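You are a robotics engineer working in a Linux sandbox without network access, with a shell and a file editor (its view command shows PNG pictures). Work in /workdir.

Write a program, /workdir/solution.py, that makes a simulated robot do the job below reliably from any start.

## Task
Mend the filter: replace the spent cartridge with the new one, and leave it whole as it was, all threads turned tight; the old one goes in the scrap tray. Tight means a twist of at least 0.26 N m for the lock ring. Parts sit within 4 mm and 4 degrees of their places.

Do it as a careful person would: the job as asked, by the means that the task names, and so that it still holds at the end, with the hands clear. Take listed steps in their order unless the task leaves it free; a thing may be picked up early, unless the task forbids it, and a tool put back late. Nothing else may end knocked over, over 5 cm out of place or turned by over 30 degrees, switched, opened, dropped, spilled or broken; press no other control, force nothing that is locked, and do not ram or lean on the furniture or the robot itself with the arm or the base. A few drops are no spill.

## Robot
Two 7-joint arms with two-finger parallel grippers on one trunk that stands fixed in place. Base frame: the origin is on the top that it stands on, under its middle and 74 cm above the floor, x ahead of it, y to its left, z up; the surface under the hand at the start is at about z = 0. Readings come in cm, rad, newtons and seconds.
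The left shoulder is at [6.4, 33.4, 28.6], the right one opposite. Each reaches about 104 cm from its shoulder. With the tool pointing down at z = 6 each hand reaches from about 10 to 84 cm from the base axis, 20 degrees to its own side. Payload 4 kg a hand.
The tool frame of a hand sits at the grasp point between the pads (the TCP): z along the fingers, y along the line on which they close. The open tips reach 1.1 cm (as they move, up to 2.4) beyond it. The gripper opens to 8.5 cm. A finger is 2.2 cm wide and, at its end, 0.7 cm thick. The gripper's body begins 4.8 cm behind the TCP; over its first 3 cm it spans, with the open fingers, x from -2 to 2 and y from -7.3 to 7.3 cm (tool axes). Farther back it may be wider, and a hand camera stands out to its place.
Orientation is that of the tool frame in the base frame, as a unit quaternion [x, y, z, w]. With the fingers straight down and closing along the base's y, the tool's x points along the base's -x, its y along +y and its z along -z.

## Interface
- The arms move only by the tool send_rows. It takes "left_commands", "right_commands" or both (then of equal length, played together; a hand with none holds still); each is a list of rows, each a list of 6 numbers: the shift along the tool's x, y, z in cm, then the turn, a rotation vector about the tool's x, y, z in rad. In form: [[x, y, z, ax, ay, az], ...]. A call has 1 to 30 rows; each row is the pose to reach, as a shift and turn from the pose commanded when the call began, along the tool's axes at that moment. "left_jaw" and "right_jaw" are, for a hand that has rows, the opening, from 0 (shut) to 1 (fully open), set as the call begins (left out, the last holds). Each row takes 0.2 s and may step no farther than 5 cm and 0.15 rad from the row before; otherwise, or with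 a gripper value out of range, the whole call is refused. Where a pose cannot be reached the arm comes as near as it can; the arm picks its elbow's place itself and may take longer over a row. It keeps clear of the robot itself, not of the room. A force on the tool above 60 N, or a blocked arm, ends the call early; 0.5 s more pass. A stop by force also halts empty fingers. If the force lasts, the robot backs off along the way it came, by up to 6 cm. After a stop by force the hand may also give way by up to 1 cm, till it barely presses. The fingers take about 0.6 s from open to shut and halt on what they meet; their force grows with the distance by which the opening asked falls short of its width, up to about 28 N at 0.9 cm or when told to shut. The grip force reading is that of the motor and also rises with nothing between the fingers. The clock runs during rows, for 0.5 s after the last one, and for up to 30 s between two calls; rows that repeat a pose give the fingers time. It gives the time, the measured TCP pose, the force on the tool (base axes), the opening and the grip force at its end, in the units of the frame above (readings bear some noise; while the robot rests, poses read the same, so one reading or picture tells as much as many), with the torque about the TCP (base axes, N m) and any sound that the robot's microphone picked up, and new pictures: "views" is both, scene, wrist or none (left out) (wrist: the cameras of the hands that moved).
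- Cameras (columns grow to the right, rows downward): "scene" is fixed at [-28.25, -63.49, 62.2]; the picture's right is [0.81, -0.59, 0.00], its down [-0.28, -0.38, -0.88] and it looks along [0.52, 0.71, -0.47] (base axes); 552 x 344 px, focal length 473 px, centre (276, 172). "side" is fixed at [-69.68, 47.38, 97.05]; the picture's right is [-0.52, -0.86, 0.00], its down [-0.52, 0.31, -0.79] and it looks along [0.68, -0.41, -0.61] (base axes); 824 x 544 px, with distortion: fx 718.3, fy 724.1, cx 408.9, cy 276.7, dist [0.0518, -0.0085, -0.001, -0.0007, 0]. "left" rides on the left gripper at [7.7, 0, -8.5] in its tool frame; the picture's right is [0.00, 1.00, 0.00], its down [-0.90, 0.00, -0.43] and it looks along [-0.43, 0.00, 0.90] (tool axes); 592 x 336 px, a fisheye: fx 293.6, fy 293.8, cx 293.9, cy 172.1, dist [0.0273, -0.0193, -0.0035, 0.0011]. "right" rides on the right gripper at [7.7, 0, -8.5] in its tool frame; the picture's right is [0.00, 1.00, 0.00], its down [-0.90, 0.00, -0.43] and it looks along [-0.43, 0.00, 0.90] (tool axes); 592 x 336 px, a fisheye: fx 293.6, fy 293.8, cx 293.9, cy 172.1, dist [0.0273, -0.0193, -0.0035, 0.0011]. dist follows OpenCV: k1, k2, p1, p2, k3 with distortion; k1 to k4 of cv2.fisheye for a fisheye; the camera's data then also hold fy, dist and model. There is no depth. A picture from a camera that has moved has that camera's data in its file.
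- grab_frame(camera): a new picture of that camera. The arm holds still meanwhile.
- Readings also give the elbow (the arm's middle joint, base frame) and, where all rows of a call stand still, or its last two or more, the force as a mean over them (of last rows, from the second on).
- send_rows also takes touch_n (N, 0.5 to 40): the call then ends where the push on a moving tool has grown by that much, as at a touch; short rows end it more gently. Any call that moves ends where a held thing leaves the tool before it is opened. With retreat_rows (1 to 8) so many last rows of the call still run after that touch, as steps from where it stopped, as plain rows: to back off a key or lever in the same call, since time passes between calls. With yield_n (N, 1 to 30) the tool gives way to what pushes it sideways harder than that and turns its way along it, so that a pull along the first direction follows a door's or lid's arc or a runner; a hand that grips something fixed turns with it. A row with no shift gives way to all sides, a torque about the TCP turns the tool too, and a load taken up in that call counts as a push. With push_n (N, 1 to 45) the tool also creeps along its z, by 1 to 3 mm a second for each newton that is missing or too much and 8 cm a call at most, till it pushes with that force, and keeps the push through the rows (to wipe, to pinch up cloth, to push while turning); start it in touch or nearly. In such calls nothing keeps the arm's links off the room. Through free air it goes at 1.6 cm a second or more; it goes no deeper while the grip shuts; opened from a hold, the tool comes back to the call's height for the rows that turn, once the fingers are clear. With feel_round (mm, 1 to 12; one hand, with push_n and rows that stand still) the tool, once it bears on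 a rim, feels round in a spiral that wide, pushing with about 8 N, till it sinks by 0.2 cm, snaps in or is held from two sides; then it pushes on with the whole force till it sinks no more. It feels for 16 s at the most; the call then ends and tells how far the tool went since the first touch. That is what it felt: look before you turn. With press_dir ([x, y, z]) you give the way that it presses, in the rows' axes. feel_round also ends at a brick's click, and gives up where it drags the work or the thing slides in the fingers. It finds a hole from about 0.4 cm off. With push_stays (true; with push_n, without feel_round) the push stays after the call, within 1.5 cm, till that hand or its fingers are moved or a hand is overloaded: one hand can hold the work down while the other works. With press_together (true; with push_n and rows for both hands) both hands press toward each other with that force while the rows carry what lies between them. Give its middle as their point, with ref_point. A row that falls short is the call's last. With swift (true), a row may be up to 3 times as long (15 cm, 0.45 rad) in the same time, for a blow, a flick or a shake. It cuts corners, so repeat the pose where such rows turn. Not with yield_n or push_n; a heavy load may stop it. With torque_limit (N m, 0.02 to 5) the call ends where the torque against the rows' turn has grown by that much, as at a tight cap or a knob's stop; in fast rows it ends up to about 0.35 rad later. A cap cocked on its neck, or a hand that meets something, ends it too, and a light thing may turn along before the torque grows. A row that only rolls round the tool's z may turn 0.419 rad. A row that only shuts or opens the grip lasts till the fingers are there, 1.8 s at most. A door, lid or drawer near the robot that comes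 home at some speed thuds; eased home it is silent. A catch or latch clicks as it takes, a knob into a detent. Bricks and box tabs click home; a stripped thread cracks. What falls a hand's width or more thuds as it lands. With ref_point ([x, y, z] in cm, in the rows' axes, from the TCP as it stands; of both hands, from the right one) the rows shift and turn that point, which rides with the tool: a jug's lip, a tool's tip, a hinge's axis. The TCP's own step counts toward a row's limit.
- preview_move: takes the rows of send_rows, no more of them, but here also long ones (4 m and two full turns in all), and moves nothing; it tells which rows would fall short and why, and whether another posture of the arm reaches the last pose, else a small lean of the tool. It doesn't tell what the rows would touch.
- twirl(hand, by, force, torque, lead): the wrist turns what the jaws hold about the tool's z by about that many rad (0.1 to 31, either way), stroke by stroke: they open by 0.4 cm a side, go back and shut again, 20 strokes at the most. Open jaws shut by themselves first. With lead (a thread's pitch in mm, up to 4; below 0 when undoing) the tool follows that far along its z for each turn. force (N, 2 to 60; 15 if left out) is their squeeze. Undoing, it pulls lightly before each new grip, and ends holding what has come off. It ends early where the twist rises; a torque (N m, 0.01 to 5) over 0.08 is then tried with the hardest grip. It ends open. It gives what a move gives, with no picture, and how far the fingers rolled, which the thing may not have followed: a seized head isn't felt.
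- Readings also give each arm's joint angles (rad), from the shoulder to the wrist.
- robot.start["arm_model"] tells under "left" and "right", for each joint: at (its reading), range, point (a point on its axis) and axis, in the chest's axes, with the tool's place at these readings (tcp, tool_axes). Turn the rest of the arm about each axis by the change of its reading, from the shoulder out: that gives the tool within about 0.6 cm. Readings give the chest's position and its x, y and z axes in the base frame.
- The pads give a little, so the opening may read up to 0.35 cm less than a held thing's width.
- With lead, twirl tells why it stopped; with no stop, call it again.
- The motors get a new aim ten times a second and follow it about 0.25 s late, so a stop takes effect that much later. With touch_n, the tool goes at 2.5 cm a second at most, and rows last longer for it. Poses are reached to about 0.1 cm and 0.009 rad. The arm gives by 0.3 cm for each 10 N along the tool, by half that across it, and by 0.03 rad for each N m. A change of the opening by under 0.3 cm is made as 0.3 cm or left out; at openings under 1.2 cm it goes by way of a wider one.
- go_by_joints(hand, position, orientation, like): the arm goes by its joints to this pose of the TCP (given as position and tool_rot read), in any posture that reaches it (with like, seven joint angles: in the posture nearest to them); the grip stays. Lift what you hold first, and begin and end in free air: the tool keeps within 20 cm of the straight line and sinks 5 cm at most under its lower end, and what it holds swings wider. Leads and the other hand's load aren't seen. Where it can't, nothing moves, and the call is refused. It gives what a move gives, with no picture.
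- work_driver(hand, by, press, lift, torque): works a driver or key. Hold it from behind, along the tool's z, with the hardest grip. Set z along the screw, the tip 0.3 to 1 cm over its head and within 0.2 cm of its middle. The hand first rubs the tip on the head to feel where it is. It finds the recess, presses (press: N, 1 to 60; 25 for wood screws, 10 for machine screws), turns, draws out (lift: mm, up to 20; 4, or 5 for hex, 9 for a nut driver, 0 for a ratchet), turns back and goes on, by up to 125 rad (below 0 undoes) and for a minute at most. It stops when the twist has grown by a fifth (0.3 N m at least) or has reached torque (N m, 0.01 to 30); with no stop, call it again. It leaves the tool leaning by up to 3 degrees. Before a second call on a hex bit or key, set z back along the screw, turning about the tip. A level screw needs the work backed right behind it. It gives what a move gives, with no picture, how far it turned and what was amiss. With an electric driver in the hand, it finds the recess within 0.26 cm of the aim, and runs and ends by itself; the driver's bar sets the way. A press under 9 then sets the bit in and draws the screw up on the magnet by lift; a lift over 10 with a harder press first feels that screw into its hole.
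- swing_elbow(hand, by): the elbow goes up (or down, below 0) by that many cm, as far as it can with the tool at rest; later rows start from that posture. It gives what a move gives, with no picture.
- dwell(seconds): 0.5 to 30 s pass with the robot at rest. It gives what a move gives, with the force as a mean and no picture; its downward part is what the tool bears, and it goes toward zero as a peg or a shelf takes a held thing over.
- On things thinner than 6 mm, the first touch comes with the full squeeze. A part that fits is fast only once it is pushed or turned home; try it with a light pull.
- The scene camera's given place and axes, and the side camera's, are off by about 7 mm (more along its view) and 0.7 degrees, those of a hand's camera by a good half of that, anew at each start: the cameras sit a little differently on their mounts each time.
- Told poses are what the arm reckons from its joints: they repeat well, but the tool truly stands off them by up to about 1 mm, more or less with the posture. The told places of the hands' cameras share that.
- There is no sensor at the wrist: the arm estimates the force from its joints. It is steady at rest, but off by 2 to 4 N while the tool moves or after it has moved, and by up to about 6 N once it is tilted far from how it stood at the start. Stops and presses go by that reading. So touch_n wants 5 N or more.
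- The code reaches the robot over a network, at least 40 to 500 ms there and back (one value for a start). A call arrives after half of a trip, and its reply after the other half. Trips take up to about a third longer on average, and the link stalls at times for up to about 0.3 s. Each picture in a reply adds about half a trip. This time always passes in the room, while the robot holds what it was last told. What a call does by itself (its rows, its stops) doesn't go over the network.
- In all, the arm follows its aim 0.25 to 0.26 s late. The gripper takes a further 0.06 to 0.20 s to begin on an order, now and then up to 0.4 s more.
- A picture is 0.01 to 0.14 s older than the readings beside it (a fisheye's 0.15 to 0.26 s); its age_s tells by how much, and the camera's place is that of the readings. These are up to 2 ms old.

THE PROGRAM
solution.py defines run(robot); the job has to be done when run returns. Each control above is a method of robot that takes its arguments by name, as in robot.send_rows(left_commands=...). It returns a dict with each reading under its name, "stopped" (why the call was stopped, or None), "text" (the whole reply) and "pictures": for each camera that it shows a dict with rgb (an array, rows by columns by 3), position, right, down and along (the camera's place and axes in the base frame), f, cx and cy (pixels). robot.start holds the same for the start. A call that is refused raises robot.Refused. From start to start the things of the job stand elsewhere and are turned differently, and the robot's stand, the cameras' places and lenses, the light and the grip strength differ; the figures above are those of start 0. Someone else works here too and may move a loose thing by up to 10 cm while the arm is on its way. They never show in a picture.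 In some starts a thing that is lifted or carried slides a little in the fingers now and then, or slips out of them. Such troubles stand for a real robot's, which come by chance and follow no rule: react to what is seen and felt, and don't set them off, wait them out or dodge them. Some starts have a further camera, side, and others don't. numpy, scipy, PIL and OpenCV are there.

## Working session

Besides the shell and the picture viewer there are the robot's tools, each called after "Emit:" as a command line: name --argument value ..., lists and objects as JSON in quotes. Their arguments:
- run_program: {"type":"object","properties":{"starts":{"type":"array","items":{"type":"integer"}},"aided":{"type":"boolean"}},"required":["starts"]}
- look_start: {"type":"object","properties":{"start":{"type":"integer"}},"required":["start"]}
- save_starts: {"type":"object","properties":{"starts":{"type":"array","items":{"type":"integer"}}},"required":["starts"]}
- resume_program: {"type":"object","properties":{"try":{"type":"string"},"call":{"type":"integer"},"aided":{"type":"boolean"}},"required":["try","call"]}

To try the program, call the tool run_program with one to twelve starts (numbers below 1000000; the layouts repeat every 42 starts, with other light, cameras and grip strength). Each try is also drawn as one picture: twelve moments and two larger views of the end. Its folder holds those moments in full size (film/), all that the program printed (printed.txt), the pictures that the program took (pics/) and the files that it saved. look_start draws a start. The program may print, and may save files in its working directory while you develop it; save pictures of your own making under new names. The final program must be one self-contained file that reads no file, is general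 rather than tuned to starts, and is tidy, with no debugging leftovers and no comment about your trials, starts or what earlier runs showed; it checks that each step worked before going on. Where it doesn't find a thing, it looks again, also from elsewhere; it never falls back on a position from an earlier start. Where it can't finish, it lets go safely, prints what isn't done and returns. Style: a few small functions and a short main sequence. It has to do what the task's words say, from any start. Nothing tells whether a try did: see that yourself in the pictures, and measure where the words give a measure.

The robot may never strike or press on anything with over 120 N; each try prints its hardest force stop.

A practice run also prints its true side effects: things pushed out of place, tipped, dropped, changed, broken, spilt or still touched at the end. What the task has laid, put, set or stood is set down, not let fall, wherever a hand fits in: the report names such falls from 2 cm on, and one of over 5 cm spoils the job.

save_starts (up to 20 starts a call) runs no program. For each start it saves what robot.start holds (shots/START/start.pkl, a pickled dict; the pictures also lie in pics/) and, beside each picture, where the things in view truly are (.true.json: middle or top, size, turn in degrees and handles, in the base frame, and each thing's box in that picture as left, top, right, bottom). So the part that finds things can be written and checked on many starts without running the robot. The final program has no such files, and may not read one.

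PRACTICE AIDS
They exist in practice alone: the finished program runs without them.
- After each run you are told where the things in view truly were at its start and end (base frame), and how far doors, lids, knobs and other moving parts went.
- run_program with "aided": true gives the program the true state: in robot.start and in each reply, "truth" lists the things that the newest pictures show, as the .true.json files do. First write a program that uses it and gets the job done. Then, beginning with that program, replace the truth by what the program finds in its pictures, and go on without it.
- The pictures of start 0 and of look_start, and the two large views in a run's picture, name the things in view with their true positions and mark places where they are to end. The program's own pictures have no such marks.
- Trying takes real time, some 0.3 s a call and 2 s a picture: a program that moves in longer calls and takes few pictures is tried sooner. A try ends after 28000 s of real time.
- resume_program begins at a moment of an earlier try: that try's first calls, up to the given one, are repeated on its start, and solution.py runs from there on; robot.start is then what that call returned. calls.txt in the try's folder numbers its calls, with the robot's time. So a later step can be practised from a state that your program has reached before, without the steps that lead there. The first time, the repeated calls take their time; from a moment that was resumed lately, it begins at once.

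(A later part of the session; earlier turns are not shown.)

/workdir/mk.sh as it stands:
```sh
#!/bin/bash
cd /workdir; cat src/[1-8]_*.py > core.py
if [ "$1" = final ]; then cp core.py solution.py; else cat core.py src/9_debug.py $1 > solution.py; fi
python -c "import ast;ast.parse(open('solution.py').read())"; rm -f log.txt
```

Emit:
run_program --starts '[200,205,211,101,104,95,106,107,108,109,110,111]' --aided true

```text
start 200: the program ran to its end; ended at 710 s after 272 calls; force stops 0; side effects: none; picture: runs/068_start200/film.png
truly, at the start (base frame, cm): new cartridge middle [19.8, -9.7, 4.3], turned 119.0 degrees; grit sieve middle [16.5, 3.0, 16.6], turned -90.0 degrees; filter lid middle [16.5, 3.0, 18.9], turned -90.0 degrees; scrap top [16.5, 19.5, 0.4], turned -90.0 degrees; leaflet middle [40.0, -0.7, 13.3], turned -90.0 degrees; water filter middle [15.0, 3.0, 8.6], turned -90.0 degrees
truly, at the end (base frame, cm): new cartridge middle [16.6, 3.1, 11.0], turned 91.0 degrees; grit sieve middle [16.5, 3.0, 16.6], turned -90.0 degrees; filter lid middle [16.6, 3.0, 18.9], turned -89.0 degrees; spent cartridge middle [16.4, 19.4, 4.7], turned -119.0 degrees; scrap top [16.5, 19.5, 0.4], turned -90.0 degrees; juice bottle middle [31.5, -46.5, 6.4], turned -90.0 degrees; leaflet middle [47.8, 57.0, 13.3], turned -90.0 degrees; juice bottle middle [31.5, -55.0, 6.4], turned -90.0 degrees; juice bottle middle [23.5, -46.5, 6.4], turned -90.0 degrees; juice bottle middle [23.5, -55.0, 6.4], turned -90.0 degrees; pusher middle [28.0, 56.0, 4.5], turned -90.0 degrees; strainer basket middle [25.0, 44.5, 3.7], turned -90.0 degrees; juice bottle middle [15.5, -46.5, 6.4], turned -90.0 degrees; juice bottle middle [15.5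, -55.0, 6.4], turned -90.0 degrees
The lock ring is tight: it bore 0.73 N m.
The filter is mended.

start 205: the program ran to its end; ended at 833 s after 288 calls; force stops 0; side effects: none; picture: runs/068_start205/film.png
truly, at the start (base frame, cm): new cartridge middle [13.4, -13.3, 4.3], turned -57.0 degrees; grit sieve middle [16.5, 3.0, 16.6], turned -90.0 degrees; filter lid middle [16.5, 3.0, 18.9], turned -90.0 degrees; scrap top [16.5, 19.5, 0.4], turned -90.0 degrees; leaflet middle [44.8, -11.7, 13.3], turned -95.0 degrees; water filter middle [15.0, 3.0, 8.6], turned -90.0 degrees
truly, at the end (base frame, cm): new cartridge middle [16.2, 3.3, 11.0], turned -98.0 degrees; grit sieve middle [16.3, 3.3, 16.6], turned -91.0 degrees; filter lid middle [16.1, 3.4, 18.9], turned -90.0 degrees; spent cartridge middle [16.3, 19.6, 4.7], turned 149.0 degrees; scrap top [16.5, 19.5, 0.4], turned -90.0 degrees; juice bottle middle [31.5, -46.5, 6.4], turned -90.0 degrees; juice bottle middle [31.5, -55.0, 6.4], turned -90.0 degrees; leaflet middle [47.9, 57.0, 13.3], turned -90.0 degrees; juice bottle middle [23.5, -46.5, 6.4], turned -90.0 degrees; juice bottle middle [23.5, -55.0, 6.4], turned -90.0 degrees; pusher middle [28.0, 56.0, 4.5], turned -90.0 degrees; strainer basket middle [25.0, 44.5, 3.7], turned -90.0 degrees; juice bottle middle [15.5, -46.5, 6.4], turned -90.0 degrees; juice bottle middle [15.5, -55.0, 6.4], turned -90.0 degrees
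The lock ring is tight: it bore 0.68 N m.
The filter is mended.

start 211: the program ran to its end; ended at 714 s after 272 calls; force stops 0; side effects: none; picture: runs/068_start211/film.png
truly, at the start (base frame, cm): new cartridge middle [5.4, -11.5, 4.3], turned -36.0 degrees; grit sieve middle [16.5, 3.0, 16.6], turned -90.0 degrees; filter lid middle [16.5, 3.0, 18.9], turned -90.0 degrees; scrap top [16.5, 19.5, 0.4], turned -90.0 degrees; leaflet middle [39.4, -12.1, 13.3], turned -83.0 degrees; water filter middle [15.0, 3.0, 8.6], turned -90.0 degrees; scrap tray middle [16.5, 19.5, 1.3], turned -90.0 degrees
truly, at the end (base frame, cm): new cartridge middle [16.5, 3.0, 11.0], turned -93.0 degrees; grit sieve middle [16.5, 3.1, 16.6], turned -90.0 degrees; filter lid middle [16.4, 3.0, 18.9], turned -90.0 degrees; spent cartridge middle [16.5, 19.3, 4.7], turned 149.0 degrees; scrap top [16.5, 19.5, 0.4], turned -90.0 degrees; juice bottle middle [31.5, -46.5, 6.4], turned -90.0 degrees; leaflet middle [47.9, 57.0, 13.3], turned -90.0 degrees; juice bottle middle [31.5, -55.0, 6.4], turned -90.0 degrees; juice bottle middle [23.5, -46.5, 6.4], turned -90.0 degrees; juice bottle middle [23.5, -55.0, 6.4], turned -90.0 degrees; pusher middle [28.0, 56.0, 4.5], turned -90.0 degrees; strainer basket middle [25.0, 44.5, 3.7], turned -90.0 degrees; juice bottle middle [15.5, -46.5, 6.4], turned -90.0 degrees; juice bottle middle [15.5, -55.0, 6.4], turned -90.0 degrees
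The lock ring is tight: it bore 0.74 N m.
The filter is mended.

start 101: the program ran to its end; ended at 780 s after 285 calls; force stops 0; side effects: none; picture: runs/068_start101/film.png
truly, at the start (base frame, cm): new cartridge middle [11.9, -8.8, 4.3], turned 97.0 degrees; grit sieve middle [16.5, 3.0, 16.6], turned -90.0 degrees; filter lid middle [16.5, 3.0, 18.9], turned -90.0 degrees; scrap top [16.5, 19.5, 0.4], turned -90.0 degrees; leaflet middle [47.5, -7.7, 13.3], turned -89.0 degrees; leaflet middle [47.9, 57.0, 13.3], turned -90.0 degrees; strainer basket middle [25.0, 44.5, 3.7], turned -90.0 degrees; pusher middle [28.0, 56.0, 4.5], turned -90.0 degrees; water filter middle [15.0, 3.0, 8.6], turned -90.0 degrees
truly, at the end (base frame, cm): new cartridge middle [16.4, 3.3, 11.0], turned 85.0 degrees; grit sieve middle [16.4, 3.1, 16.6], turned -90.0 degrees; filter lid middle [16.4, 3.2, 18.9], turned -90.0 degrees; spent cartridge middle [16.2, 19.7, 4.7], turned 149.0 degrees; scrap top [16.5, 19.5, 0.4], turned -90.0 degrees; juice bottle middle [31.5, -46.5, 6.4], turned -90.0 degrees; leaflet middle [47.9, 57.0, 13.3], turned -90.0 degrees; juice bottle middle [31.5, -55.0, 6.4], turned -90.0 degrees; juice bottle middle [23.5, -46.5, 6.4], turned -90.0 degrees; juice bottle middle [23.5, -55.0, 6.4], turned -90.0 degrees; pusher middle [28.0, 56.0, 4.5], turned -90.0 degrees; strainer basket middle [25.0, 44.5, 3.7], turned -90.0 degrees; juice bottle middle [15.5, -46.5, 6.4], turned -90.0 degrees; juice bottle middle [15.5, -55.0, 6.4], turned -90.0 degrees
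The lock ring is tight: it bore 0.62 N m.
The filter is mended.

start 104: the program ran to its end; ended at 726 s after 290 calls; force stops 0; side effects: none; picture: runs/068_start104/film.png
truly, at the start (base frame, cm): new cartridge middle [22.1, -15.1, 4.3], turned -49.0 degrees; grit sieve middle [16.5, 3.0, 16.6], turned -90.0 degrees; filter lid middle [16.5, 3.0, 18.9], turned -90.0 degrees; scrap top [16.5, 19.5, 0.4], turned -90.0 degrees; leaflet middle [45.2, -9.2, 13.3], turned -90.0 degrees; water filter middle [15.0, 3.0, 8.6], turned -90.0 degrees
truly, at the end (base frame, cm): new cartridge middle [16.4, 3.0, 11.0], turned -93.0 degrees; grit sieve middle [16.4, 3.0, 16.6], turned -89.0 degrees; filter lid middle [16.5, 3.0, 18.9], turned -94.0 degrees; spent cartridge middle [16.4, 19.6, 4.7], turned -121.0 degrees; scrap top [16.5, 19.5, 0.4], turned -90.0 degrees; juice bottle middle [31.5, -46.5, 6.4], turned -90.0 degrees; leaflet middle [47.9, 57.0, 13.3], turned -90.0 degrees; juice bottle middle [31.5, -55.0, 6.4], turned -90.0 degrees; juice bottle middle [23.5, -46.5, 6.4], turned -90.0 degrees; juice bottle middle [23.5, -55.0, 6.4], turned -90.0 degrees; pusher middle [28.0, 56.0, 4.5], turned -90.0 degrees; strainer basket middle [25.0, 44.5, 3.7], turned -90.0 degrees; juice bottle middle [15.5, -46.5, 6.4], turned -90.0 degrees; juice bottle middle [15.5, -55.0, 6.4], turned -90.0 degrees
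Looking again: the new cartridge is not where it was
The lock ring is tight: it bore 0.77 N m.
The filter is mended.

start 95: the program ran to its end; ended at 819 s after 272 calls; force stops 0; side effects: none; picture: runs/068_start95/film.png
truly, at the start (base frame, cm): new cartridge middle [12.8, -10.3, 4.3], turned 25.0 degrees; grit sieve middle [16.5, 3.0, 16.6], turned -90.0 degrees; filter lid middle [16.5, 3.0, 18.9], turned -90.0 degrees; spent cartridge middle [16.5, 3.0, 11.0], turned -90.0 degrees; scrap top [16.5, 19.5, 0.4], turned -90.0 degrees; leaflet middle [42.4, 3.8, 13.3], turned -90.0 degrees; water filter middle [15.0, 3.0, 8.6], turned -90.0 degrees; leaflet middle [47.8, 57.0, 13.3], turned -90.0 degrees; strainer basket middle [25.0, 44.5, 3.7], turned -90.0 degrees
truly, at the end (base frame, cm): new cartridge middle [16.5, 3.0, 11.0], turned 89.0 degrees; grit sieve middle [16.6, 3.2, 16.6], turned -90.0 degrees; filter lid middle [16.6, 3.1, 18.9], turned -90.0 degrees; spent cartridge middle [16.6, 19.4, 4.7], turned 150.0 degrees; scrap top [16.5, 19.5, 0.4], turned -90.0 degrees; juice bottle middle [31.5, -46.5, 6.4], turned -90.0 degrees; leaflet middle [47.8, 57.0, 13.3], turned -90.0 degrees; juice bottle middle [31.5, -55.0, 6.4], turned -90.0 degrees; juice bottle middle [23.5, -46.5, 6.4], turned -90.0 degrees; juice bottle middle [23.5, -55.0, 6.4], turned -90.0 degrees; pusher middle [28.0, 56.0, 4.5], turned -90.0 degrees; strainer basket middle [25.0, 44.5, 3.7], turned -90.0 degrees; juice bottle middle [15.5, -46.5, 6.4], turned -90.0 degrees; juice bottle middle [15.5, -55.0, 6.4], turned -90.0 degrees
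The lock ring is tight: it bore 1.01 N m.
The filter is mended.

start 106: the program ran to its end; ended at 691 s after 271 calls; force stops 0; side effects: none; picture: runs/068_start106/film.png
truly, at the start (base frame, cm): new cartridge middle [8.7, -12.7, 4.3], turned 80.0 degrees; grit sieve middle [16.5, 3.0, 16.6], turned -90.0 degrees; filter lid middle [16.5, 3.0, 18.9], turned -90.0 degrees; scrap top [16.5, 19.5, 0.4], turned -90.0 degrees; leaflet middle [39.8, -3.6, 13.3], turned -81.0 degrees; water filter middle [15.0, 3.0, 8.6], turned -90.0 degrees
truly, at the end (base frame, cm): new cartridge middle [16.5, 3.1, 11.0], turned 88.0 degrees; grit sieve middle [16.3, 3.0, 16.6], turned -91.0 degrees; filter lid middle [16.3, 3.0, 18.9], turned -90.0 degrees; spent cartridge middle [16.5, 19.5, 4.7], turned -120.0 degrees; scrap top [16.5, 19.5, 0.4], turned -90.0 degrees; juice bottle middle [31.5, -46.5, 6.4], turned -90.0 degrees; leaflet middle [47.8, 57.0, 13.3], turned -90.0 degrees; juice bottle middle [31.5, -55.0, 6.4], turned -90.0 degrees; juice bottle middle [23.5, -46.5, 6.4], turned -90.0 degrees; juice bottle middle [23.5, -55.0, 6.4], turned -90.0 degrees; pusher middle [28.0, 56.0, 4.5], turned -90.0 degrees; strainer basket middle [25.0, 44.5, 3.7], turned -90.0 degrees; juice bottle middle [15.5, -46.5, 6.4], turned -90.0 degrees; juice bottle middle [15.5, -55.0, 6.4], turned -90.0 degrees
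The lock ring is tight: it bore 0.82 N m.
The filter is mended.

start 107: the program ran to its end; ended at 714 s after 295 calls; force stops 0; side effects: none; picture: runs/068_start107/film.png
truly, at the start (base frame, cm): new cartridge middle [8.2, -10.9, 4.3], turned -59.0 degrees; grit sieve middle [16.5, 3.0, 16.6], turned -90.0 degrees; filter lid middle [16.5, 3.0, 18.9], turned -90.0 degrees; spent cartridge middle [16.5, 3.0, 11.0], turned -90.0 degrees; scrap top [16.5, 19.5, 0.4], turned -90.0 degrees; leaflet middle [35.8, -6.7, 13.3], turned -89.0 degrees; leaflet middle [47.9, 57.0, 13.3], turned -90.0 degrees; water filter middle [15.0, 3.0, 8.6], turned -90.0 degrees; strainer basket middle [25.0, 44.5, 3.7], turned -90.0 degrees
truly, at the end (base frame, cm): new cartridge middle [16.5, 3.1, 11.0], turned -92.0 degrees; grit sieve middle [16.4, 3.2, 16.6], turned -88.0 degrees; filter lid middle [16.4, 3.2, 18.9], turned -90.0 degrees; spent cartridge middle [16.4, 19.4, 4.7], turned 151.0 degrees; scrap top [16.5, 19.5, 0.4], turned -90.0 degrees; juice bottle middle [31.5, -46.5, 6.4], turned -90.0 degrees; leaflet middle [47.9, 57.0, 13.3], turned -90.0 degrees; juice bottle middle [31.5, -55.0, 6.4], turned -90.0 degrees; juice bottle middle [23.5, -46.5, 6.4], turned -90.0 degrees; juice bottle middle [23.5, -55.0, 6.4], turned -90.0 degrees; pusher middle [28.0, 56.0, 4.5], turned -90.0 degrees; strainer basket middle [25.0, 44.5, 3.7], turned -90.0 degrees; juice bottle middle [15.5, -46.5, 6.4], turned -90.0 degrees; juice bottle middle [15.5, -55.0, 6.4], turned -90.0 degrees
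The lock ring is tight: it bore 0.65 N m.
The filter is mended.

start 108: the program ran to its end; ended at 900 s after 314 calls; force stops 0; side effects: none; picture: runs/068_start108/film.png
truly, at the start (base frame, cm): new cartridge middle [19.4, -16.9, 4.3], turned -165.0 degrees; grit sieve middle [16.5, 3.0, 16.6], turned -90.0 degrees; filter lid middle [16.5, 3.0, 18.9], turned -90.0 degrees; scrap top [16.5, 19.5, 0.4], turned -90.0 degrees; leaflet middle [44.8, -7.1, 13.3], turned -99.0 degrees; water filter middle [15.0, 3.0, 8.6], turned -90.0 degrees; scrap tray middle [16.5, 19.5, 1.3], turned -90.0 degrees; strainer basket middle [25.0, 44.5, 3.7], turned -90.0 degrees
truly, at the end (base frame, cm): new cartridge middle [16.5, 3.0, 11.0], turned -91.0 degrees; grit sieve middle [16.5, 2.9, 16.6], turned -89.0 degrees; filter lid middle [16.4, 3.0, 18.9], turned -90.0 degrees; spent cartridge middle [16.4, 19.5, 4.7], turned -119.0 degrees; scrap top [16.5, 19.5, 0.4], turned -90.0 degrees; juice bottle middle [31.5, -46.5, 6.4], turned -90.0 degrees; leaflet middle [47.9, 57.0, 13.3], turned -90.0 degrees; juice bottle middle [31.5, -55.0, 6.4], turned -90.0 degrees; juice bottle middle [23.5, -46.5, 6.4], turned -90.0 degrees; juice bottle middle [23.5, -55.0, 6.4], turned -90.0 degrees; pusher middle [28.0, 56.0, 4.5], turned -90.0 degrees; strainer basket middle [25.0, 44.5, 3.7], turned -90.0 degrees; juice bottle middle [15.5, -46.5, 6.4], turned -90.0 degrees; juice bottle middle [15.5, -55.0, 6.4], turned -90.0 degrees
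The lock ring is tight: it bore 0.59 N m.
Looking again: the lid is not where it was
The filter is mended.

start 109: the program ran to its end; ended at 896 s after 355 calls; force stops 0; side effects: none; picture: runs/068_start109/film.png
truly, at the start (base frame, cm): new cartridge middle [10.3, -13.3, 4.3], turned 87.0 degrees; grit sieve middle [16.5, 3.0, 16.6], turned -90.0 degrees; filter lid middle [16.5, 3.0, 18.9], turned -90.0 degrees; scrap top [16.5, 19.5, 0.4], turned -90.0 degrees; leaflet middle [35.8, -4.2, 13.3], turned -92.0 degrees; leaflet middle [47.8, 57.0, 13.3], turned -90.0 degrees; water filter middle [15.0, 3.0, 8.6], turned -90.0 degrees; strainer basket middle [25.0, 44.5, 3.7], turned -90.0 degrees
truly, at the end (base frame, cm): new cartridge middle [16.4, 3.2, 11.0], turned -95.0 degrees; grit sieve middle [16.3, 3.1, 16.6], turned -89.0 degrees; filter lid middle [16.3, 3.1, 18.9], turned -91.0 degrees; spent cartridge middle [16.2, 19.6, 4.7], turned 150.0 degrees; scrap top [16.5, 19.5, 0.4], turned -90.0 degrees; juice bottle middle [31.5, -46.5, 6.4], turned -90.0 degrees; leaflet middle [47.8, 57.0, 13.3], turned -90.0 degrees; juice bottle middle [31.5, -55.0, 6.4], turned -90.0 degrees; juice bottle middle [23.5, -46.5, 6.4], turned -90.0 degrees; juice bottle middle [23.5, -55.0, 6.4], turned -90.0 degrees; pusher middle [28.0, 56.0, 4.5], turned -90.0 degrees; strainer basket middle [25.0, 44.5, 3.7], turned -90.0 degrees; juice bottle middle [15.5, -46.5, 6.4], turned -90.0 degrees; juice bottle middle [15.5, -55.0, 6.4], turned -90.0 degrees
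Looking again: the lid is not in the fingers
Looking again: the new cartridge is not in the fingers
Looking again: the new cartridge is not in the fingers
The lock ring is tight: it bore 0.62 N m.
The filter is mended.

start 110: the program ran to its end; ended at 1056 s after 497 calls; force stops 0; side effects: none; picture: runs/068_start110/film.png
truly, at the start (base frame, cm): new cartridge middle [20.0, -20.4, 4.3], turned 9.0 degrees; grit sieve middle [16.5, 3.0, 16.6], turned -90.0 degrees; filter lid middle [16.5, 3.0, 18.9], turned -90.0 degrees; scrap top [16.5, 19.5, 0.4], turned -90.0 degrees; leaflet middle [42.0, -14.7, 13.3], turned -89.0 degrees; water filter middle [15.0, 3.0, 8.6], turned -90.0 degrees
truly, at the end (base frame, cm): new cartridge middle [16.5, 3.1, 11.0], turned -92.0 degrees; grit sieve middle [16.5, 3.1, 16.6], turned -88.0 degrees; filter lid middle [16.5, 3.1, 18.9], turned -90.0 degrees; spent cartridge middle [16.5, 19.4, 4.7], turned 150.0 degrees; scrap top [16.5, 19.5, 0.4], turned -90.0 degrees; juice bottle middle [31.5, -46.5, 6.4], turned -90.0 degrees; leaflet middle [47.9, 57.0, 13.3], turned -90.0 degrees; juice bottle middle [31.5, -55.0, 6.4], turned -90.0 degrees; juice bottle middle [23.5, -46.5, 6.4], turned -90.0 degrees; juice bottle middle [23.5, -55.0, 6.4], turned -90.0 degrees; pusher middle [28.0, 56.0, 4.5], turned -90.0 degrees; strainer basket middle [25.0, 44.5, 3.7], turned -90.0 degrees; juice bottle middle [15.5, -46.5, 6.4], turned -90.0 degrees; juice bottle middle [15.5, -55.0, 6.4], turned -90.0 degrees
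Looking again: the new cartridge is not in the fingers
Looking again: no hand can take the new cartridge
Looking again: no hand can take the new cartridge
Looking again: the new cartridge did not come down in its place
The lock ring is tight: it bore 0.68 N m.
Looking again: the sieve is not where it was
The filter is mended.

start 111: the program ran to its end; ended at 789 s after 297 calls; force stops 0; side effects: none; picture: runs/068_start111/film.png
truly, at the start (base frame, cm): new cartridge middle [15.3, -14.8, 4.3], turned 82.0 degrees; grit sieve middle [16.5, 3.0, 16.6], turned -90.0 degrees; filter lid middle [16.5, 3.0, 18.9], turned -90.0 degrees; scrap top [16.5, 19.5, 0.4], turned -90.0 degrees; leaflet middle [42.7, -8.7, 13.3], turned -105.0 degrees; water filter middle [15.0, 3.0, 8.6], turned -90.0 degrees; scrap tray middle [16.5, 19.5, 1.3], turned -90.0 degrees; strainer basket middle [25.0, 44.5, 3.7], turned -90.0 degrees
truly, at the end (base frame, cm): new cartridge middle [16.5, 2.9, 11.0], turned 88.0 degrees; grit sieve middle [16.5, 3.1, 16.6], turned -90.0 degrees; filter lid middle [16.4, 3.2, 18.9], turned -94.0 degrees; lock ring middle [16.5, 3.0, 13.3], turned -110.0 degrees; spent cartridge middle [16.4, 19.6, 4.7], turned -120.0 degrees; scrap top [16.5, 19.5, 0.4], turned -90.0 degrees; juice bottle middle [31.5, -46.5, 6.4], turned -90.0 degrees; leaflet middle [47.8, 57.0, 13.3], turned -90.0 degrees; juice bottle middle [31.5, -55.0, 6.4], turned -90.0 degrees; juice bottle middle [23.5, -46.5, 6.4], turned -90.0 degrees; juice bottle middle [23.5, -55.0, 6.4], turned -90.0 degrees; pusher middle [28.0, 56.0, 4.5], turned -90.0 degrees; strainer basket middle [25.0, 44.5, 3.7], turned -90.0 degrees; juice bottle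 middle [15.5, -46.5, 6.4], turned -90.0 degrees; juice bottle middle [15.5, -55.0, 6.4], turned -90.0 degrees
Looking again: the new cartridge is not where it was
The lock ring is tight: it bore 0.62 N m.
The filter is mended.
```

```bash
cd /workdir; python sm.py 068 | grep -E "==|TWISTS|ring/body" | sed 's/.*TWISTS//' | tr -d '\n' | sed 's/==/\n/g; s/  */ /g'; echo; F='s/stopped in row.*force on the tool changed.*/touch/; s/  */ /g'; sed -n '/WAY new cartridge/,/WAY lock ring in the/p' runs/068_start110/log.txt | sed "$F" | cut -c1-150 | head -50
```

```text
 068_start101 770.7 0.50 0.73 ring/body [(0, -90), (-3, -89), (-19, -92)]
 068_start104 718.0 0.77 ring/body [(0, -90), (-6, -90), (-16, -91)]
 068_start106 683.3 0.82 ring/body [(0, -90), (-26, -90), (-34, -90)]
 068_start107 706.9 0.50 0.61 0.68 ring/body [(0, -90), (-11, -90), (-19, -91)]
 068_start108 891.7 0.51 0.68 ring/body [(0, -90), (-7, -90), (-18, -91)]
 068_start109 881.1 0.37 0.87 ring/body [(0, -90), (-5, -91), (-19, -94)]
 068_start110 1048.3 0.55 0.81 ring/body [(0, -90), (-5, -89), (-18, -90)]
 068_start111 780.1 0.55 0.69 ring/body [(0, -90), (-11, -90), (-20, -90)]
 068_start200 702.4 0.73 ring/body [(0, -90), (-12, -90), (-17, -90)]
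 068_start205 823.2 0.40 0.96 ring/body [(0, -90), (-4, -90), (-18, -95)]
 068_start211 706.0 0.74 ring/body [(0, -90), (-4, -91), (-16, -91)]
 068_start95 809.3 1.01 ring/body [(0, -90), (-23, -90), (-35, -91)]
 373.6 WAY new cartridge in the filter left yaw 191.0 90.0 pitch 0 w 1.0 goal [16.53 2.9 6.7 ] room 3.0 previews 1
 373.6 v040 fil [16.46 3.07 0. ] tilt 0 turn 0 err [-0.04 0.07 0. ] tilt 0 yaw -90.0 
 377.8 v041 new [ 19.88 -20.32 0. ] tilt 0 turn 10 err [-0.12 0.08 0. ] tilt 0 yaw 9.0 
 384.6 v042 new [ 19.9 -20.31 0. ] tilt 0 turn 9 err [-0.1 0.09 0. ] tilt 0 yaw 9.0 
 387.3 v043 new [ 19.93 -20.31 0. ] tilt 0 turn 9 err [-0.07 0.09 0. ] tilt 0 yaw 9.0 
 395.2 stop send_rows left [ 19.95 -20.38 25.91] w 0.0 stopped in row 5 (left hand): the held thing left the tool; the commanded pose is now the 
 423.2 v045 new-lying [ 8.75 -24.98 0. ] tilt 0 turn 208 err [-0.05 -0.18 0. ] tilt 85 yaw -56.0 
 462.9 NOWAY new cartridge aside 51
 476.4 v046 new-lying [ 8.75 -24.78 0. ] tilt 0 turn 208 err [-0.05 0.02 0. ] tilt 85 yaw -56.0 
 514.5 NOWAY new cartridge aside 51
 521.6 v047 new-lying [ 8.95 -24.78 0. ] tilt 0 turn 208 err [0.15 0.02 0. ] tilt 85 yaw -56.0 
 525.0 WAY new cartridge aside left yaw 28.0 148.0 pitch -0.4,0.2 w 4.15 goal [ 24. -11. 0.] room -3.7 previews 1
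 527.5 v048 new-lying [ 8.75 -24.58 0. ] tilt 0 turn 208 err [-0.05 0.22 0. ] tilt 85 yaw -56.0 
 536.4 v049 new-lying [ 8.95 -24.58 0. ] tilt 0 turn 208 err [0.15 0.22 0. ] tilt 85 yaw -56.0 
 552.1 hang new used [0. 0. 0.] true [ 0.41 0.3 -0.1 ] 85
 565.2 stop send_rows left [ 23.91 -11.04 3.38] w 4.08 touch
 569.5 v051 new-lying [ 24. -11. 0.] tilt 0 turn 328 err [-0.1 0.2 0. ] tilt 85 yaw 65.0 
 585.9 WAY new cartridge in the filter right yaw -32.0 -32.0 pitch 0 w 4.15 goal [16.46 3.07 25. ] room 0.2 previews 1
 585.9 v052 fil [16.58 2.88 0. ] tilt 0 turn 0 err [ 0.08 -0.12 0. ] tilt 0 yaw -90.0 
 588.4 v053 new-lying [ 24.2 -11.4 0. ] tilt 0 turn 328 err [ 0.1 -0.2 0. ] tilt 85 yaw 65.0 
 597.8 v054 new-lying [ 24.2 -11.4 0. ] tilt 0 turn 328 err [ 0.1 -0.2 0. ] tilt 85 yaw 65.0 
 624.2 v055 new [20.15 9.77 31.7 ] tilt 0 turn 80 err [ 0.05 -0.33 0.2 ] tilt 8 yaw -100.0 
 626.1 v056 new [20.14 9.77 31.7 ] tilt 0 turn 81 err [ 0.04 -0.33 0.2 ] tilt 8 yaw -100.0 
 629.4 v057 new [20.13 9.77 31.7 ] tilt 0 turn 78 err [ 0.03 -0.33 0.2 ] tilt 8 yaw -100.0 
 632.2 v058 new [20.13 9.74 31.7 ] tilt 0 turn 78 err [ 0.03 -0.36 0.2 ] tilt 8 yaw -100.0 
 648.6 hang new used [0. 0. 0.] true [-0.15 0.42 -0.31] 8
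 653.7 stop send_rows left [16.56 2.82 23.08] w 1.0 touch
 654.7 stop send_rows left [16.57 2.81 23.08] w 1.0 touch
 655.7 stop send_rows left [16.59 2.74 23. ] w 1.0 touch
 659.5 hang new used [ 0. 0. -0.27] true [-0.02 0.43 -0.3 ] 7
 669.8 stop send_rows left [ 24.23 -11.32 10.14] w 1.0 touch
 669.8 LETGO left [ 24.23 -11.32 10.14] w 1.0 force 32.3
 670.9 stop send_rows left [ 24.24 -11.34 10.14] w 1.0 touch
 681.2 v061 new [ 24.23 -10.35 0.17] tilt 0 turn 79 err [-0.07 0.05 0.17] tilt 0 yaw -100.0 
 684.3 WAY new cartridge in the filter left yaw 79.0 90.0 pitch 0 w 1.0 goal [16.58 2.88 6.7 ] room 1.1 previews 1
 684.3 v062 fil [16.42 3.1 0. ] tilt 0 turn 0 err [-0.08 0.1 0. ] tilt 0 yaw -90.0 
 686.8 v063 new [ 24.23 -10.39 0.17] tilt 0 turn 81 err [-0.07 0.01 0.17] tilt 0 yaw -100.0 
 693.3 v064 new [ 24.22 -10.43 0.17] tilt 0 turn 79 err [-0.08 -0.03 0.17] tilt 0 yaw -100.0 
 696.1 v065 new [ 24.2 -10.48 0.17] tilt 0 turn 79 err [-0.1 -0.08 0.17] tilt 0 yaw -100.0 
 707.0 hang new used [0. 0. 0.] true [ 0.06 0.08 -0.14] 0
 716.5 stop send_rows left [16.46 3.02 16.53] w 1.0 touch
 721.1 v067 new [16.47 3.22 6.7 ] tilt 0 turn 90 err [-0.03 0.12 0. ] tilt 0 yaw -90.0 
 733.3 WAY lock ring in the filter right yaw 45 15 pitch 0 w 5.9 goal [16.47 3.22 12.85] room 2.8 previews 1
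```

```bash
cd /workdir; ./mk.sh final; awk 'length>120' solution.py | wc -l; grep -cE "truth|pickle|_log" solution.py; md5sum solution.py; cp solution.py final_069.py; cp -r src src_069
```

```text
0
0
2074f688316660e6a6e38705d647b945  solution.py
```

Emit:
run_program --starts '[300,301,302,303,304,305,306,307,308,309,310,311]'

```text
start 300: the program ran to its end; ended at 714 s after 254 calls; force stops 0; side effects: none; picture: runs/069_start300/film.png
truly, at the start (base frame, cm): new cartridge middle [14.5, -14.8, 4.3], turned 150.0 degrees; grit sieve middle [16.5, 3.0, 16.6], turned -90.0 degrees; filter lid middle [16.5, 3.0, 18.9], turned -90.0 degrees; spent cartridge middle [16.5, 3.0, 11.0], turned -90.0 degrees; scrap top [16.5, 19.5, 0.4], turned -90.0 degrees; leaflet middle [36.9, 5.0, 13.3], turned -85.0 degrees; water filter middle [15.0, 3.0, 8.6], turned -90.0 degrees
truly, at the end (base frame, cm): new cartridge middle [23.2, -5.5, 2.2], turned -46.0 degrees; grit sieve middle [0.2, 16.1, 1.0], turned -90.0 degrees; filter lid middle [25.2, -26.1, 2.0], turned -96.0 degrees; lock ring middle [40.0, -26.9, 0.9], turned 87.0 degrees; spent cartridge middle [16.2, 19.4, 4.7], turned -121.0 degrees; scrap top [16.5, 19.5, 0.4], turned -90.0 degrees; juice bottle middle [31.5, -46.5, 6.4], turned -90.0 degrees; juice bottle middle [31.5, -55.0, 6.4], turned -90.0 degrees; leaflet middle [47.8, 57.0, 13.3], turned -90.0 degrees; juice bottle middle [23.5, -46.5, 6.4], turned -90.0 degrees; juice bottle middle [23.5, -55.0, 6.4], turned -90.0 degrees; pusher middle [28.0, 56.0, 4.5], turned -90.0 degrees; strainer basket middle [25.0, 44.5, 3.7], turned -90.0 degrees; juice bottle middle [15.5, -46.5, 6.4], turned -90.0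 degrees; juice bottle middle [15.5, -55.0, 6.4], turned -90.0 degrees
Looking again: the new cartridge is not in the fingers
Looking again: the new cartridge is not in the fingers
Looking again: stopped in row 21 (left hand): the held thing left the tool; the commanded pose is now the measured one
Looking again: stopped in row 10 (left hand): the force on the tool changed by as much as was asked; the commanded pose now lies on the row's line, as far along as the tool got
Looking again: the new cartridge is not where it was
Looking again: the new cartridge is not where it was
Looking again: the new cartridge has moved
Stopped: the new cartridge could not be put in the filter. Not done: put the new cartridge in; put the lock ring on; turn the lock ring tight; put the sieve back; put the lid back

start 301: the program ran to its end; ended at 903 s after 376 calls; force stops 0; side effects: none; picture: runs/069_start301/film.png
truly, at the start (base frame, cm): new cartridge middle [4.4, -23.2, 4.3], turned -86.0 degrees; grit sieve middle [16.5, 3.0, 16.6], turned -90.0 degrees; filter lid middle [16.5, 3.0, 18.9], turned -90.0 degrees; scrap top [16.5, 19.5, 0.4], turned -90.0 degrees; leaflet middle [41.8, -9.8, 13.3], turned -100.0 degrees; water filter middle [15.0, 3.0, 8.6], turned -90.0 degrees; scrap tray middle [16.5, 19.5, 1.3], turned -90.0 degrees
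truly, at the end (base frame, cm): new cartridge middle [16.6, 3.1, 11.0], turned 89.0 degrees; grit sieve middle [16.6, 3.0, 16.6], turned -90.0 degrees; filter lid middle [16.6, 3.2, 18.9], turned -94.0 degrees; spent cartridge middle [16.3, 19.5, 4.7], turned -116.0 degrees; scrap top [16.5, 19.5, 0.4], turned -90.0 degrees; juice bottle middle [31.5, -46.5, 6.4], turned -90.0 degrees; leaflet middle [47.9, 57.0, 13.3], turned -90.0 degrees; juice bottle middle [31.5, -55.0, 6.4], turned -90.0 degrees; juice bottle middle [23.5, -46.5, 6.4], turned -90.0 degrees; juice bottle middle [23.5, -55.0, 6.4], turned -90.0 degrees; pusher middle [28.0, 56.0, 4.5], turned -90.0 degrees; strainer basket middle [25.0, 44.5, 3.7], turned -90.0 degrees; juice bottle middle [15.5, -46.5, 6.4], turned -90.0 degrees; juice bottle middle [15.5, -55.0, 6.4], turned -90.0 degrees
Looking again: the sieve is not in the fingers
Looking again: stopped in row 18 (right hand): the held thing left the tool; the commanded pose is now the measured one
The lock ring is tight: it bore 0.54 N m.
Looking again: stopped in row 10 (left hand): the held thing left the tool; the commanded pose is now the measured one
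Looking again: the sieve is not where it was
The filter is mended.

start 302: the program ran to its end; ended at 721 s after 296 calls; force stops 0; side effects: none; picture: runs/069_start302/film.png
truly, at the start (base frame, cm): new cartridge middle [15.2, -10.9, 4.3], turned 44.0 degrees; grit sieve middle [16.5, 3.0, 16.6], turned -90.0 degrees; filter lid middle [16.5, 3.0, 18.9], turned -90.0 degrees; scrap top [16.5, 19.5, 0.4], turned -90.0 degrees; leaflet middle [45.6, -6.1, 13.3], turned -84.0 degrees; water filter middle [15.0, 3.0, 8.6], turned -90.0 degrees; strainer basket middle [25.0, 44.5, 3.7], turned -90.0 degrees; leaflet middle [47.8, 57.0, 13.3], turned -90.0 degrees
truly, at the end (base frame, cm): new cartridge middle [16.5, 3.1, 11.0], turned 87.0 degrees; grit sieve middle [16.5, 3.0, 16.6], turned -90.0 degrees; filter lid middle [16.5, 3.0, 18.9], turned -90.0 degrees; spent cartridge middle [16.6, 19.6, 4.7], turned 149.0 degrees; scrap top [16.5, 19.5, 0.4], turned -90.0 degrees; juice bottle middle [31.5, -46.5, 6.4], turned -90.0 degrees; juice bottle middle [31.5, -55.0, 6.4], turned -90.0 degrees; leaflet middle [47.8, 57.0, 13.3], turned -90.0 degrees; juice bottle middle [23.5, -46.5, 6.4], turned -90.0 degrees; juice bottle middle [23.5, -55.0, 6.4], turned -90.0 degrees; pusher middle [28.0, 56.0, 4.5], turned -90.0 degrees; strainer basket middle [25.0, 44.5, 3.7], turned -90.0 degrees; juice bottle middle [15.5, -46.5, 6.4], turned -90.0 degrees; juice bottle middle [15.5, -55.0, 6.4], turned -90.0 degrees
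The lock ring is tight: it bore 0.62 N m.
The filter is mended.

start 303: the program ran to its end; ended at 732 s after 298 calls; force stops 0; side effects: none; picture: runs/069_start303/film.png
truly, at the start (base frame, cm): new cartridge middle [13.2, -20.3, 4.3], turned -90.0 degrees; grit sieve middle [16.5, 3.0, 16.6], turned -90.0 degrees; filter lid middle [16.5, 3.0, 18.9], turned -90.0 degrees; scrap top [16.5, 19.5, 0.4], turned -90.0 degrees; leaflet middle [38.8, 0.6, 13.3], turned -97.0 degrees; water filter middle [15.0, 3.0, 8.6], turned -90.0 degrees
truly, at the end (base frame, cm): new cartridge middle [16.5, 3.1, 11.0], turned -94.0 degrees; grit sieve middle [16.4, 3.0, 16.6], turned -89.0 degrees; filter lid middle [16.5, 3.1, 18.9], turned -89.0 degrees; spent cartridge middle [16.6, 19.5, 4.7], turned -120.0 degrees; scrap top [16.5, 19.5, 0.4], turned -90.0 degrees; juice bottle middle [31.5, -46.5, 6.4], turned -90.0 degrees; leaflet middle [47.9, 57.0, 13.3], turned -90.0 degrees; juice bottle middle [31.5, -55.0, 6.4], turned -90.0 degrees; juice bottle middle [23.5, -46.5, 6.4], turned -90.0 degrees; juice bottle middle [23.5, -55.0, 6.4], turned -90.0 degrees; pusher middle [28.0, 56.0, 4.5], turned -90.0 degrees; strainer basket middle [25.0, 44.5, 3.7], turned -90.0 degrees; juice bottle middle [15.5, -46.5, 6.4], turned -90.0 degrees; juice bottle middle [15.5, -55.0, 6.4], turned -90.0 degrees
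The lock ring is tight: it bore 0.68 N m.
The filter is mended.

start 304: the program ran to its end; ended at 756 s after 287 calls; force stops 0; side effects: none; picture: runs/069_start304/film.png
truly, at the start (base frame, cm): new cartridge middle [22.4, -17.8, 4.3], turned 60.0 degrees; grit sieve middle [21.5, 3.0, 16.6], turned -90.0 degrees; filter lid middle [21.5, 3.0, 18.9], turned -90.0 degrees; scrap top [21.5, 19.5, 0.4], turned -90.0 degrees; leaflet middle [48.9, -12.7, 13.3], turned -80.0 degrees; water filter middle [20.0, 3.0, 8.6], turned -90.0 degrees; scrap tray middle [21.5, 19.5, 1.3], turned -90.0 degrees
truly, at the end (base frame, cm): new cartridge middle [21.3, 3.2, 11.0], turned 83.0 degrees; grit sieve middle [21.4, 3.3, 16.6], turned -89.0 degrees; filter lid middle [21.4, 3.4, 18.9], turned -90.0 degrees; spent cartridge middle [21.6, 19.6, 4.7], turned -91.0 degrees; scrap top [21.5, 19.5, 0.4], turned -90.0 degrees; juice bottle middle [36.5, -46.5, 6.4], turned -90.0 degrees; juice bottle middle [28.5, -46.5, 6.4], turned -90.0 degrees; juice bottle middle [36.5, -55.0, 6.4], turned -90.0 degrees; juice bottle middle [28.5, -55.0, 6.4], turned -90.0 degrees; juice bottle middle [20.5, -46.5, 6.4], turned -90.0 degrees; pusher middle [33.0, 56.0, 4.5], turned -90.0 degrees; leaflet middle [52.9, 57.0, 13.3], turned -90.0 degrees; strainer basket middle [30.0, 44.5, 3.7], turned -90.0 degrees; juice bottle middle [20.5, -55.0, 6.4], turned -90.0 degrees
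The lock ring is tight: it bore 0.73 N m.
The filter is mended.

start 305: the program ran to its end; ended at 730 s after 271 calls; force stops 0; side effects: none; picture: runs/069_start305/film.png
truly, at the start (base frame, cm): new cartridge middle [12.8, -10.3, 4.3], turned 25.0 degrees; grit sieve middle [16.5, 3.0, 16.6], turned -90.0 degrees; filter lid middle [16.5, 3.0, 18.9], turned -90.0 degrees; scrap top [16.5, 19.5, 0.4], turned -90.0 degrees; leaflet middle [42.4, 3.8, 13.3], turned -90.0 degrees; water filter middle [15.0, 3.0, 8.6], turned -90.0 degrees; scrap tray middle [16.5, 19.5, 1.3], turned -90.0 degrees; strainer basket middle [25.0, 44.5, 3.7], turned -90.0 degrees
truly, at the end (base frame, cm): new cartridge middle [16.5, 3.1, 11.0], turned 88.0 degrees; grit sieve middle [16.5, 3.0, 16.6], turned -88.0 degrees; filter lid middle [16.5, 2.9, 18.9], turned -90.0 degrees; spent cartridge middle [16.6, 19.4, 4.7], turned 150.0 degrees; scrap top [16.5, 19.5, 0.4], turned -90.0 degrees; juice bottle middle [31.5, -46.5, 6.4], turned -90.0 degrees; juice bottle middle [31.5, -55.0, 6.4], turned -90.0 degrees; leaflet middle [47.8, 57.0, 13.3], turned -90.0 degrees; juice bottle middle [23.5, -46.5, 6.4], turned -90.0 degrees; juice bottle middle [23.5, -55.0, 6.4], turned -90.0 degrees; pusher middle [28.0, 56.0, 4.5], turned -90.0 degrees; strainer basket middle [25.0, 44.5, 3.7], turned -90.0 degrees; juice bottle middle [15.5, -46.5, 6.4], turned -90.0 degrees; juice bottle middle [15.5, -55.0, 6.4], turned -90.0 degrees
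The lock ring is tight: it bore 0.71 N m.
The filter is mended.

start 306: the program ran to its end; ended at 745 s after 310 calls; force stops 0; side effects: none; picture: runs/069_start306/film.png
truly, at the start (base frame, cm): new cartridge middle [14.0, -15.2, 4.3], turned -133.0 degrees; grit sieve middle [16.5, 3.0, 16.6], turned -90.0 degrees; filter lid middle [16.5, 3.0, 18.9], turned -90.0 degrees; scrap top [16.5, 19.5, 0.4], turned -90.0 degrees; leaflet middle [44.0, -1.0, 13.3], turned -94.0 degrees; water filter middle [15.0, 3.0, 8.6], turned -90.0 degrees
truly, at the end (base frame, cm): new cartridge middle [16.5, 3.0, 11.0], turned -92.0 degrees; grit sieve middle [16.4, 3.1, 16.6], turned -89.0 degrees; filter lid middle [16.4, 3.1, 18.9], turned -91.0 degrees; spent cartridge middle [16.4, 19.5, 4.7], turned 150.0 degrees; scrap top [16.5, 19.5, 0.4], turned -90.0 degrees; juice bottle middle [31.5, -46.5, 6.4], turned -90.0 degrees; juice bottle middle [31.5, -55.0, 6.4], turned -90.0 degrees; leaflet middle [47.8, 57.0, 13.3], turned -90.0 degrees; juice bottle middle [23.5, -46.5, 6.4], turned -90.0 degrees; juice bottle middle [23.5, -55.0, 6.4], turned -90.0 degrees; pusher middle [28.0, 56.0, 4.5], turned -90.0 degrees; strainer basket middle [25.0, 44.5, 3.7], turned -90.0 degrees; juice bottle middle [15.5, -46.5, 6.4], turned -90.0 degrees; juice bottle middle [15.5, -55.0, 6.4], turned -90.0 degrees
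Looking again: the new cartridge is not where it was
The lock ring is tight: it bore 0.55 N m.
The filter is mended.

start 307: the program ran to its end; ended at 893 s after 327 calls; force stops 0; side effects: none; picture: runs/069_start307/film.png
truly, at the start (base frame, cm): new cartridge middle [11.1, -14.9, 4.3], turned -139.0 degrees; grit sieve middle [16.5, 3.0, 16.6], turned -90.0 degrees; filter lid middle [16.5, 3.0, 18.9], turned -90.0 degrees; scrap top [16.5, 19.5, 0.4], turned -90.0 degrees; leaflet middle [41.1, -2.8, 13.3], turned -96.0 degrees; water filter middle [15.0, 3.0, 8.6], turned -90.0 degrees; strainer basket middle [25.0, 44.5, 3.7], turned -90.0 degrees; scrap tray middle [16.5, 19.5, 1.3], turned -90.0 degrees; leaflet middle [47.9, 57.0, 13.3], turned -90.0 degrees
truly, at the end (base frame, cm): new cartridge middle [16.4, 3.0, 11.0], turned -93.0 degrees; grit sieve middle [16.4, 3.0, 16.6], turned -91.0 degrees; filter lid middle [16.4, 3.0, 18.9], turned -89.0 degrees; spent cartridge middle [16.5, 19.4, 4.7], turned 150.0 degrees; scrap top [16.5, 19.5, 0.4], turned -90.0 degrees; juice bottle middle [31.5, -46.5, 6.4], turned -90.0 degrees; leaflet middle [47.9, 57.0, 13.3], turned -90.0 degrees; juice bottle middle [31.5, -55.0, 6.4], turned -90.0 degrees; juice bottle middle [23.5, -46.5, 6.4], turned -90.0 degrees; juice bottle middle [23.5, -55.0, 6.4], turned -90.0 degrees; pusher middle [28.0, 56.0, 4.5], turned -90.0 degrees; strainer basket middle [25.0, 44.5, 3.7], turned -90.0 degrees; juice bottle middle [15.5, -46.5, 6.4], turned -90.0 degrees; juice bottle middle [15.5, -55.0, 6.4], turned -90.0 degrees
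Looking again: the lid is not in the fingers
Looking again: the new cartridge is not where it was
The lock ring is tight: it bore 0.47 N m.
The filter is mended.

start 308: the program ran to its end; ended at 494 s after 194 calls; force stops 0; side effects: none; picture: runs/069_start308/film.png
truly, at the start (base frame, cm): new cartridge middle [21.5, -13.7, 4.3], turned 106.0 degrees; grit sieve middle [16.5, 3.0, 16.6], turned -90.0 degrees; filter lid middle [16.5, 3.0, 18.9], turned -90.0 degrees; scrap top [16.5, 19.5, 0.4], turned -90.0 degrees; leaflet middle [40.7, -4.9, 13.3], turned -79.0 degrees; water filter middle [15.0, 3.0, 8.6], turned -90.0 degrees
truly, at the end (base frame, cm): new cartridge middle [-6.3, -15.4, 2.2], turned 0.0 degrees; grit sieve middle [9.7, -17.3, 1.0], turned -65.0 degrees; filter lid middle [34.1, 25.1, 2.0], turned -95.0 degrees; lock ring middle [-1.0, 16.8, 0.9], turned 121.0 degrees; spent cartridge middle [16.5, 19.5, 4.7], turned -120.0 degrees; scrap top [16.5, 19.5, 0.4], turned -90.0 degrees; water filter middle [15.0, 3.0, 8.6], turned -90.0 degrees; juice bottle middle [15.5, -46.5, 6.4], turned -90.0 degrees; juice bottle middle [31.5, -46.5, 6.4], turned -90.0 degrees; juice bottle middle [31.5, -55.0, 6.4], turned -90.0 degrees; juice bottle middle [23.5, -46.5, 6.4], turned -90.0 degrees; juice bottle middle [23.5, -55.0, 6.4], turned -90.0 degrees; scrap tray middle [16.5, 19.5, 1.3], turned -90.0 degrees; juice bottle middle [15.5, -55.0, 6.4], turned -90.0 degrees; leaflet middle [40.7, -4.9, 13.3], turned -79.0 degrees
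Looking again: the lid did not come down in its place
Looking again: the new cartridge is not in the fingers
Looking again: the pose is out of reach
Stopped: the pose is out of reach. Not done: put the new cartridge in; put the lock ring on; turn the lock ring tight; put the sieve back; put the lid back

start 309: the program ran to its end; ended at 775 s after 295 calls; force stops 0; side effects: none; picture: runs/069_start309/film.png
truly, at the start (base frame, cm): new cartridge middle [17.1, -11.2, 4.3], turned -73.0 degrees; grit sieve middle [16.5, 3.0, 16.6], turned -90.0 degrees; filter lid middle [16.5, 3.0, 18.9], turned -90.0 degrees; scrap top [16.5, 19.5, 0.4], turned -90.0 degrees; leaflet middle [47.4, 3.1, 13.3], turned -92.0 degrees; water filter middle [15.0, 3.0, 8.6], turned -90.0 degrees
truly, at the end (base frame, cm): new cartridge middle [16.5, 3.1, 11.0], turned -93.0 degrees; grit sieve middle [16.5, 3.1, 16.6], turned -89.0 degrees; filter lid middle [16.5, 3.0, 18.9], turned -90.0 degrees; spent cartridge middle [16.3, 19.9, 4.7], turned 149.0 degrees; scrap top [16.5, 19.5, 0.4], turned -90.0 degrees; juice bottle middle [31.5, -46.5, 6.4], turned -90.0 degrees; leaflet middle [47.8, 57.0, 13.3], turned -90.0 degrees; juice bottle middle [31.5, -55.0, 6.4], turned -90.0 degrees; juice bottle middle [23.5, -46.5, 6.4], turned -90.0 degrees; juice bottle middle [23.5, -55.0, 6.4], turned -90.0 degrees; pusher middle [28.0, 56.0, 4.5], turned -90.0 degrees; strainer basket middle [25.0, 44.5, 3.7], turned -90.0 degrees; juice bottle middle [15.5, -46.5, 6.4], turned -90.0 degrees; juice bottle middle [15.5, -55.0, 6.4], turned -90.0 degrees
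The lock ring is tight: it bore 0.53 N m.
The filter is mended.

start 310: the program ran to its end; ended at 771 s after 289 calls; force stops 0; side effects: none; picture: runs/069_start310/film.png
truly, at the start (base frame, cm): new cartridge middle [23.1, -14.9, 4.3], turned -19.0 degrees; grit sieve middle [16.5, 3.0, 16.6], turned -90.0 degrees; filter lid middle [16.5, 3.0, 18.9], turned -90.0 degrees; scrap top [16.5, 19.5, 0.4], turned -90.0 degrees; leaflet middle [40.0, -15.2, 13.3], turned -94.0 degrees; water filter middle [15.0, 3.0, 8.6], turned -90.0 degrees; scrap tray middle [16.5, 19.5, 1.3], turned -90.0 degrees
truly, at the end (base frame, cm): new cartridge middle [16.4, 3.1, 11.0], turned 86.0 degrees; grit sieve middle [16.4, 3.0, 16.6], turned -91.0 degrees; filter lid middle [16.4, 3.1, 18.9], turned -91.0 degrees; spent cartridge middle [16.5, 19.6, 4.7], turned 149.0 degrees; scrap top [16.5, 19.5, 0.4], turned -90.0 degrees; juice bottle middle [31.5, -46.5, 6.4], turned -90.0 degrees; leaflet middle [47.9, 57.0, 13.3], turned -90.0 degrees; juice bottle middle [31.5, -55.0, 6.4], turned -90.0 degrees; juice bottle middle [23.5, -46.5, 6.4], turned -90.0 degrees; juice bottle middle [23.5, -55.0, 6.4], turned -90.0 degrees; pusher middle [28.0, 56.0, 4.5], turned -90.0 degrees; strainer basket middle [25.0, 44.5, 3.7], turned -90.0 degrees; juice bottle middle [15.5, -46.5, 6.4], turned -90.0 degrees; juice bottle middle [15.5, -55.0, 6.4], turned -90.0 degrees
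The lock ring is tight: it bore 0.69 N m.
The filter is mended.

start 311: the program ran to its end; ended at 757 s after 314 calls; force stops 0; side effects: none; picture: runs/069_start311/film.png
truly, at the start (base frame, cm): new cartridge middle [11.9, -8.8, 4.3], turned 97.0 degrees; grit sieve middle [16.5, 3.0, 16.6], turned -90.0 degrees; filter lid middle [16.5, 3.0, 18.9], turned -90.0 degrees; scrap top [16.5, 19.5, 0.4], turned -90.0 degrees; leaflet middle [47.5, -7.7, 13.3], turned -89.0 degrees; leaflet middle [47.8, 57.0, 13.3], turned -90.0 degrees; strainer basket middle [25.0, 44.5, 3.7], turned -90.0 degrees; pusher middle [28.0, 56.0, 4.5], turned -90.0 degrees; water filter middle [15.0, 3.0, 8.6], turned -90.0 degrees
truly, at the end (base frame, cm): new cartridge middle [16.5, 3.0, 11.0], turned 91.0 degrees; grit sieve middle [16.5, 3.1, 16.6], turned -89.0 degrees; filter lid middle [16.5, 2.9, 18.9], turned -90.0 degrees; spent cartridge middle [16.5, 19.5, 4.7], turned -117.0 degrees; scrap top [16.5, 19.5, 0.4], turned -90.0 degrees; juice bottle middle [31.5, -46.5, 6.4], turned -90.0 degrees; leaflet middle [47.8, 57.0, 13.3], turned -90.0 degrees; juice bottle middle [31.5, -55.0, 6.4], turned -90.0 degrees; juice bottle middle [23.5, -46.5, 6.4], turned -90.0 degrees; juice bottle middle [23.5, -55.0, 6.4], turned -90.0 degrees; pusher middle [28.0, 56.0, 4.5], turned -90.0 degrees; strainer basket middle [25.0, 44.5, 3.7], turned -90.0 degrees; juice bottle middle [15.5, -46.5, 6.4], turned -90.0 degrees; juice bottle middle [15.5, -55.0, 6.4], turned -90.0 degrees
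The lock ring is tight: it bore 0.55 N m.
Looking again: the lid is not where it was
The filter is mended.
```

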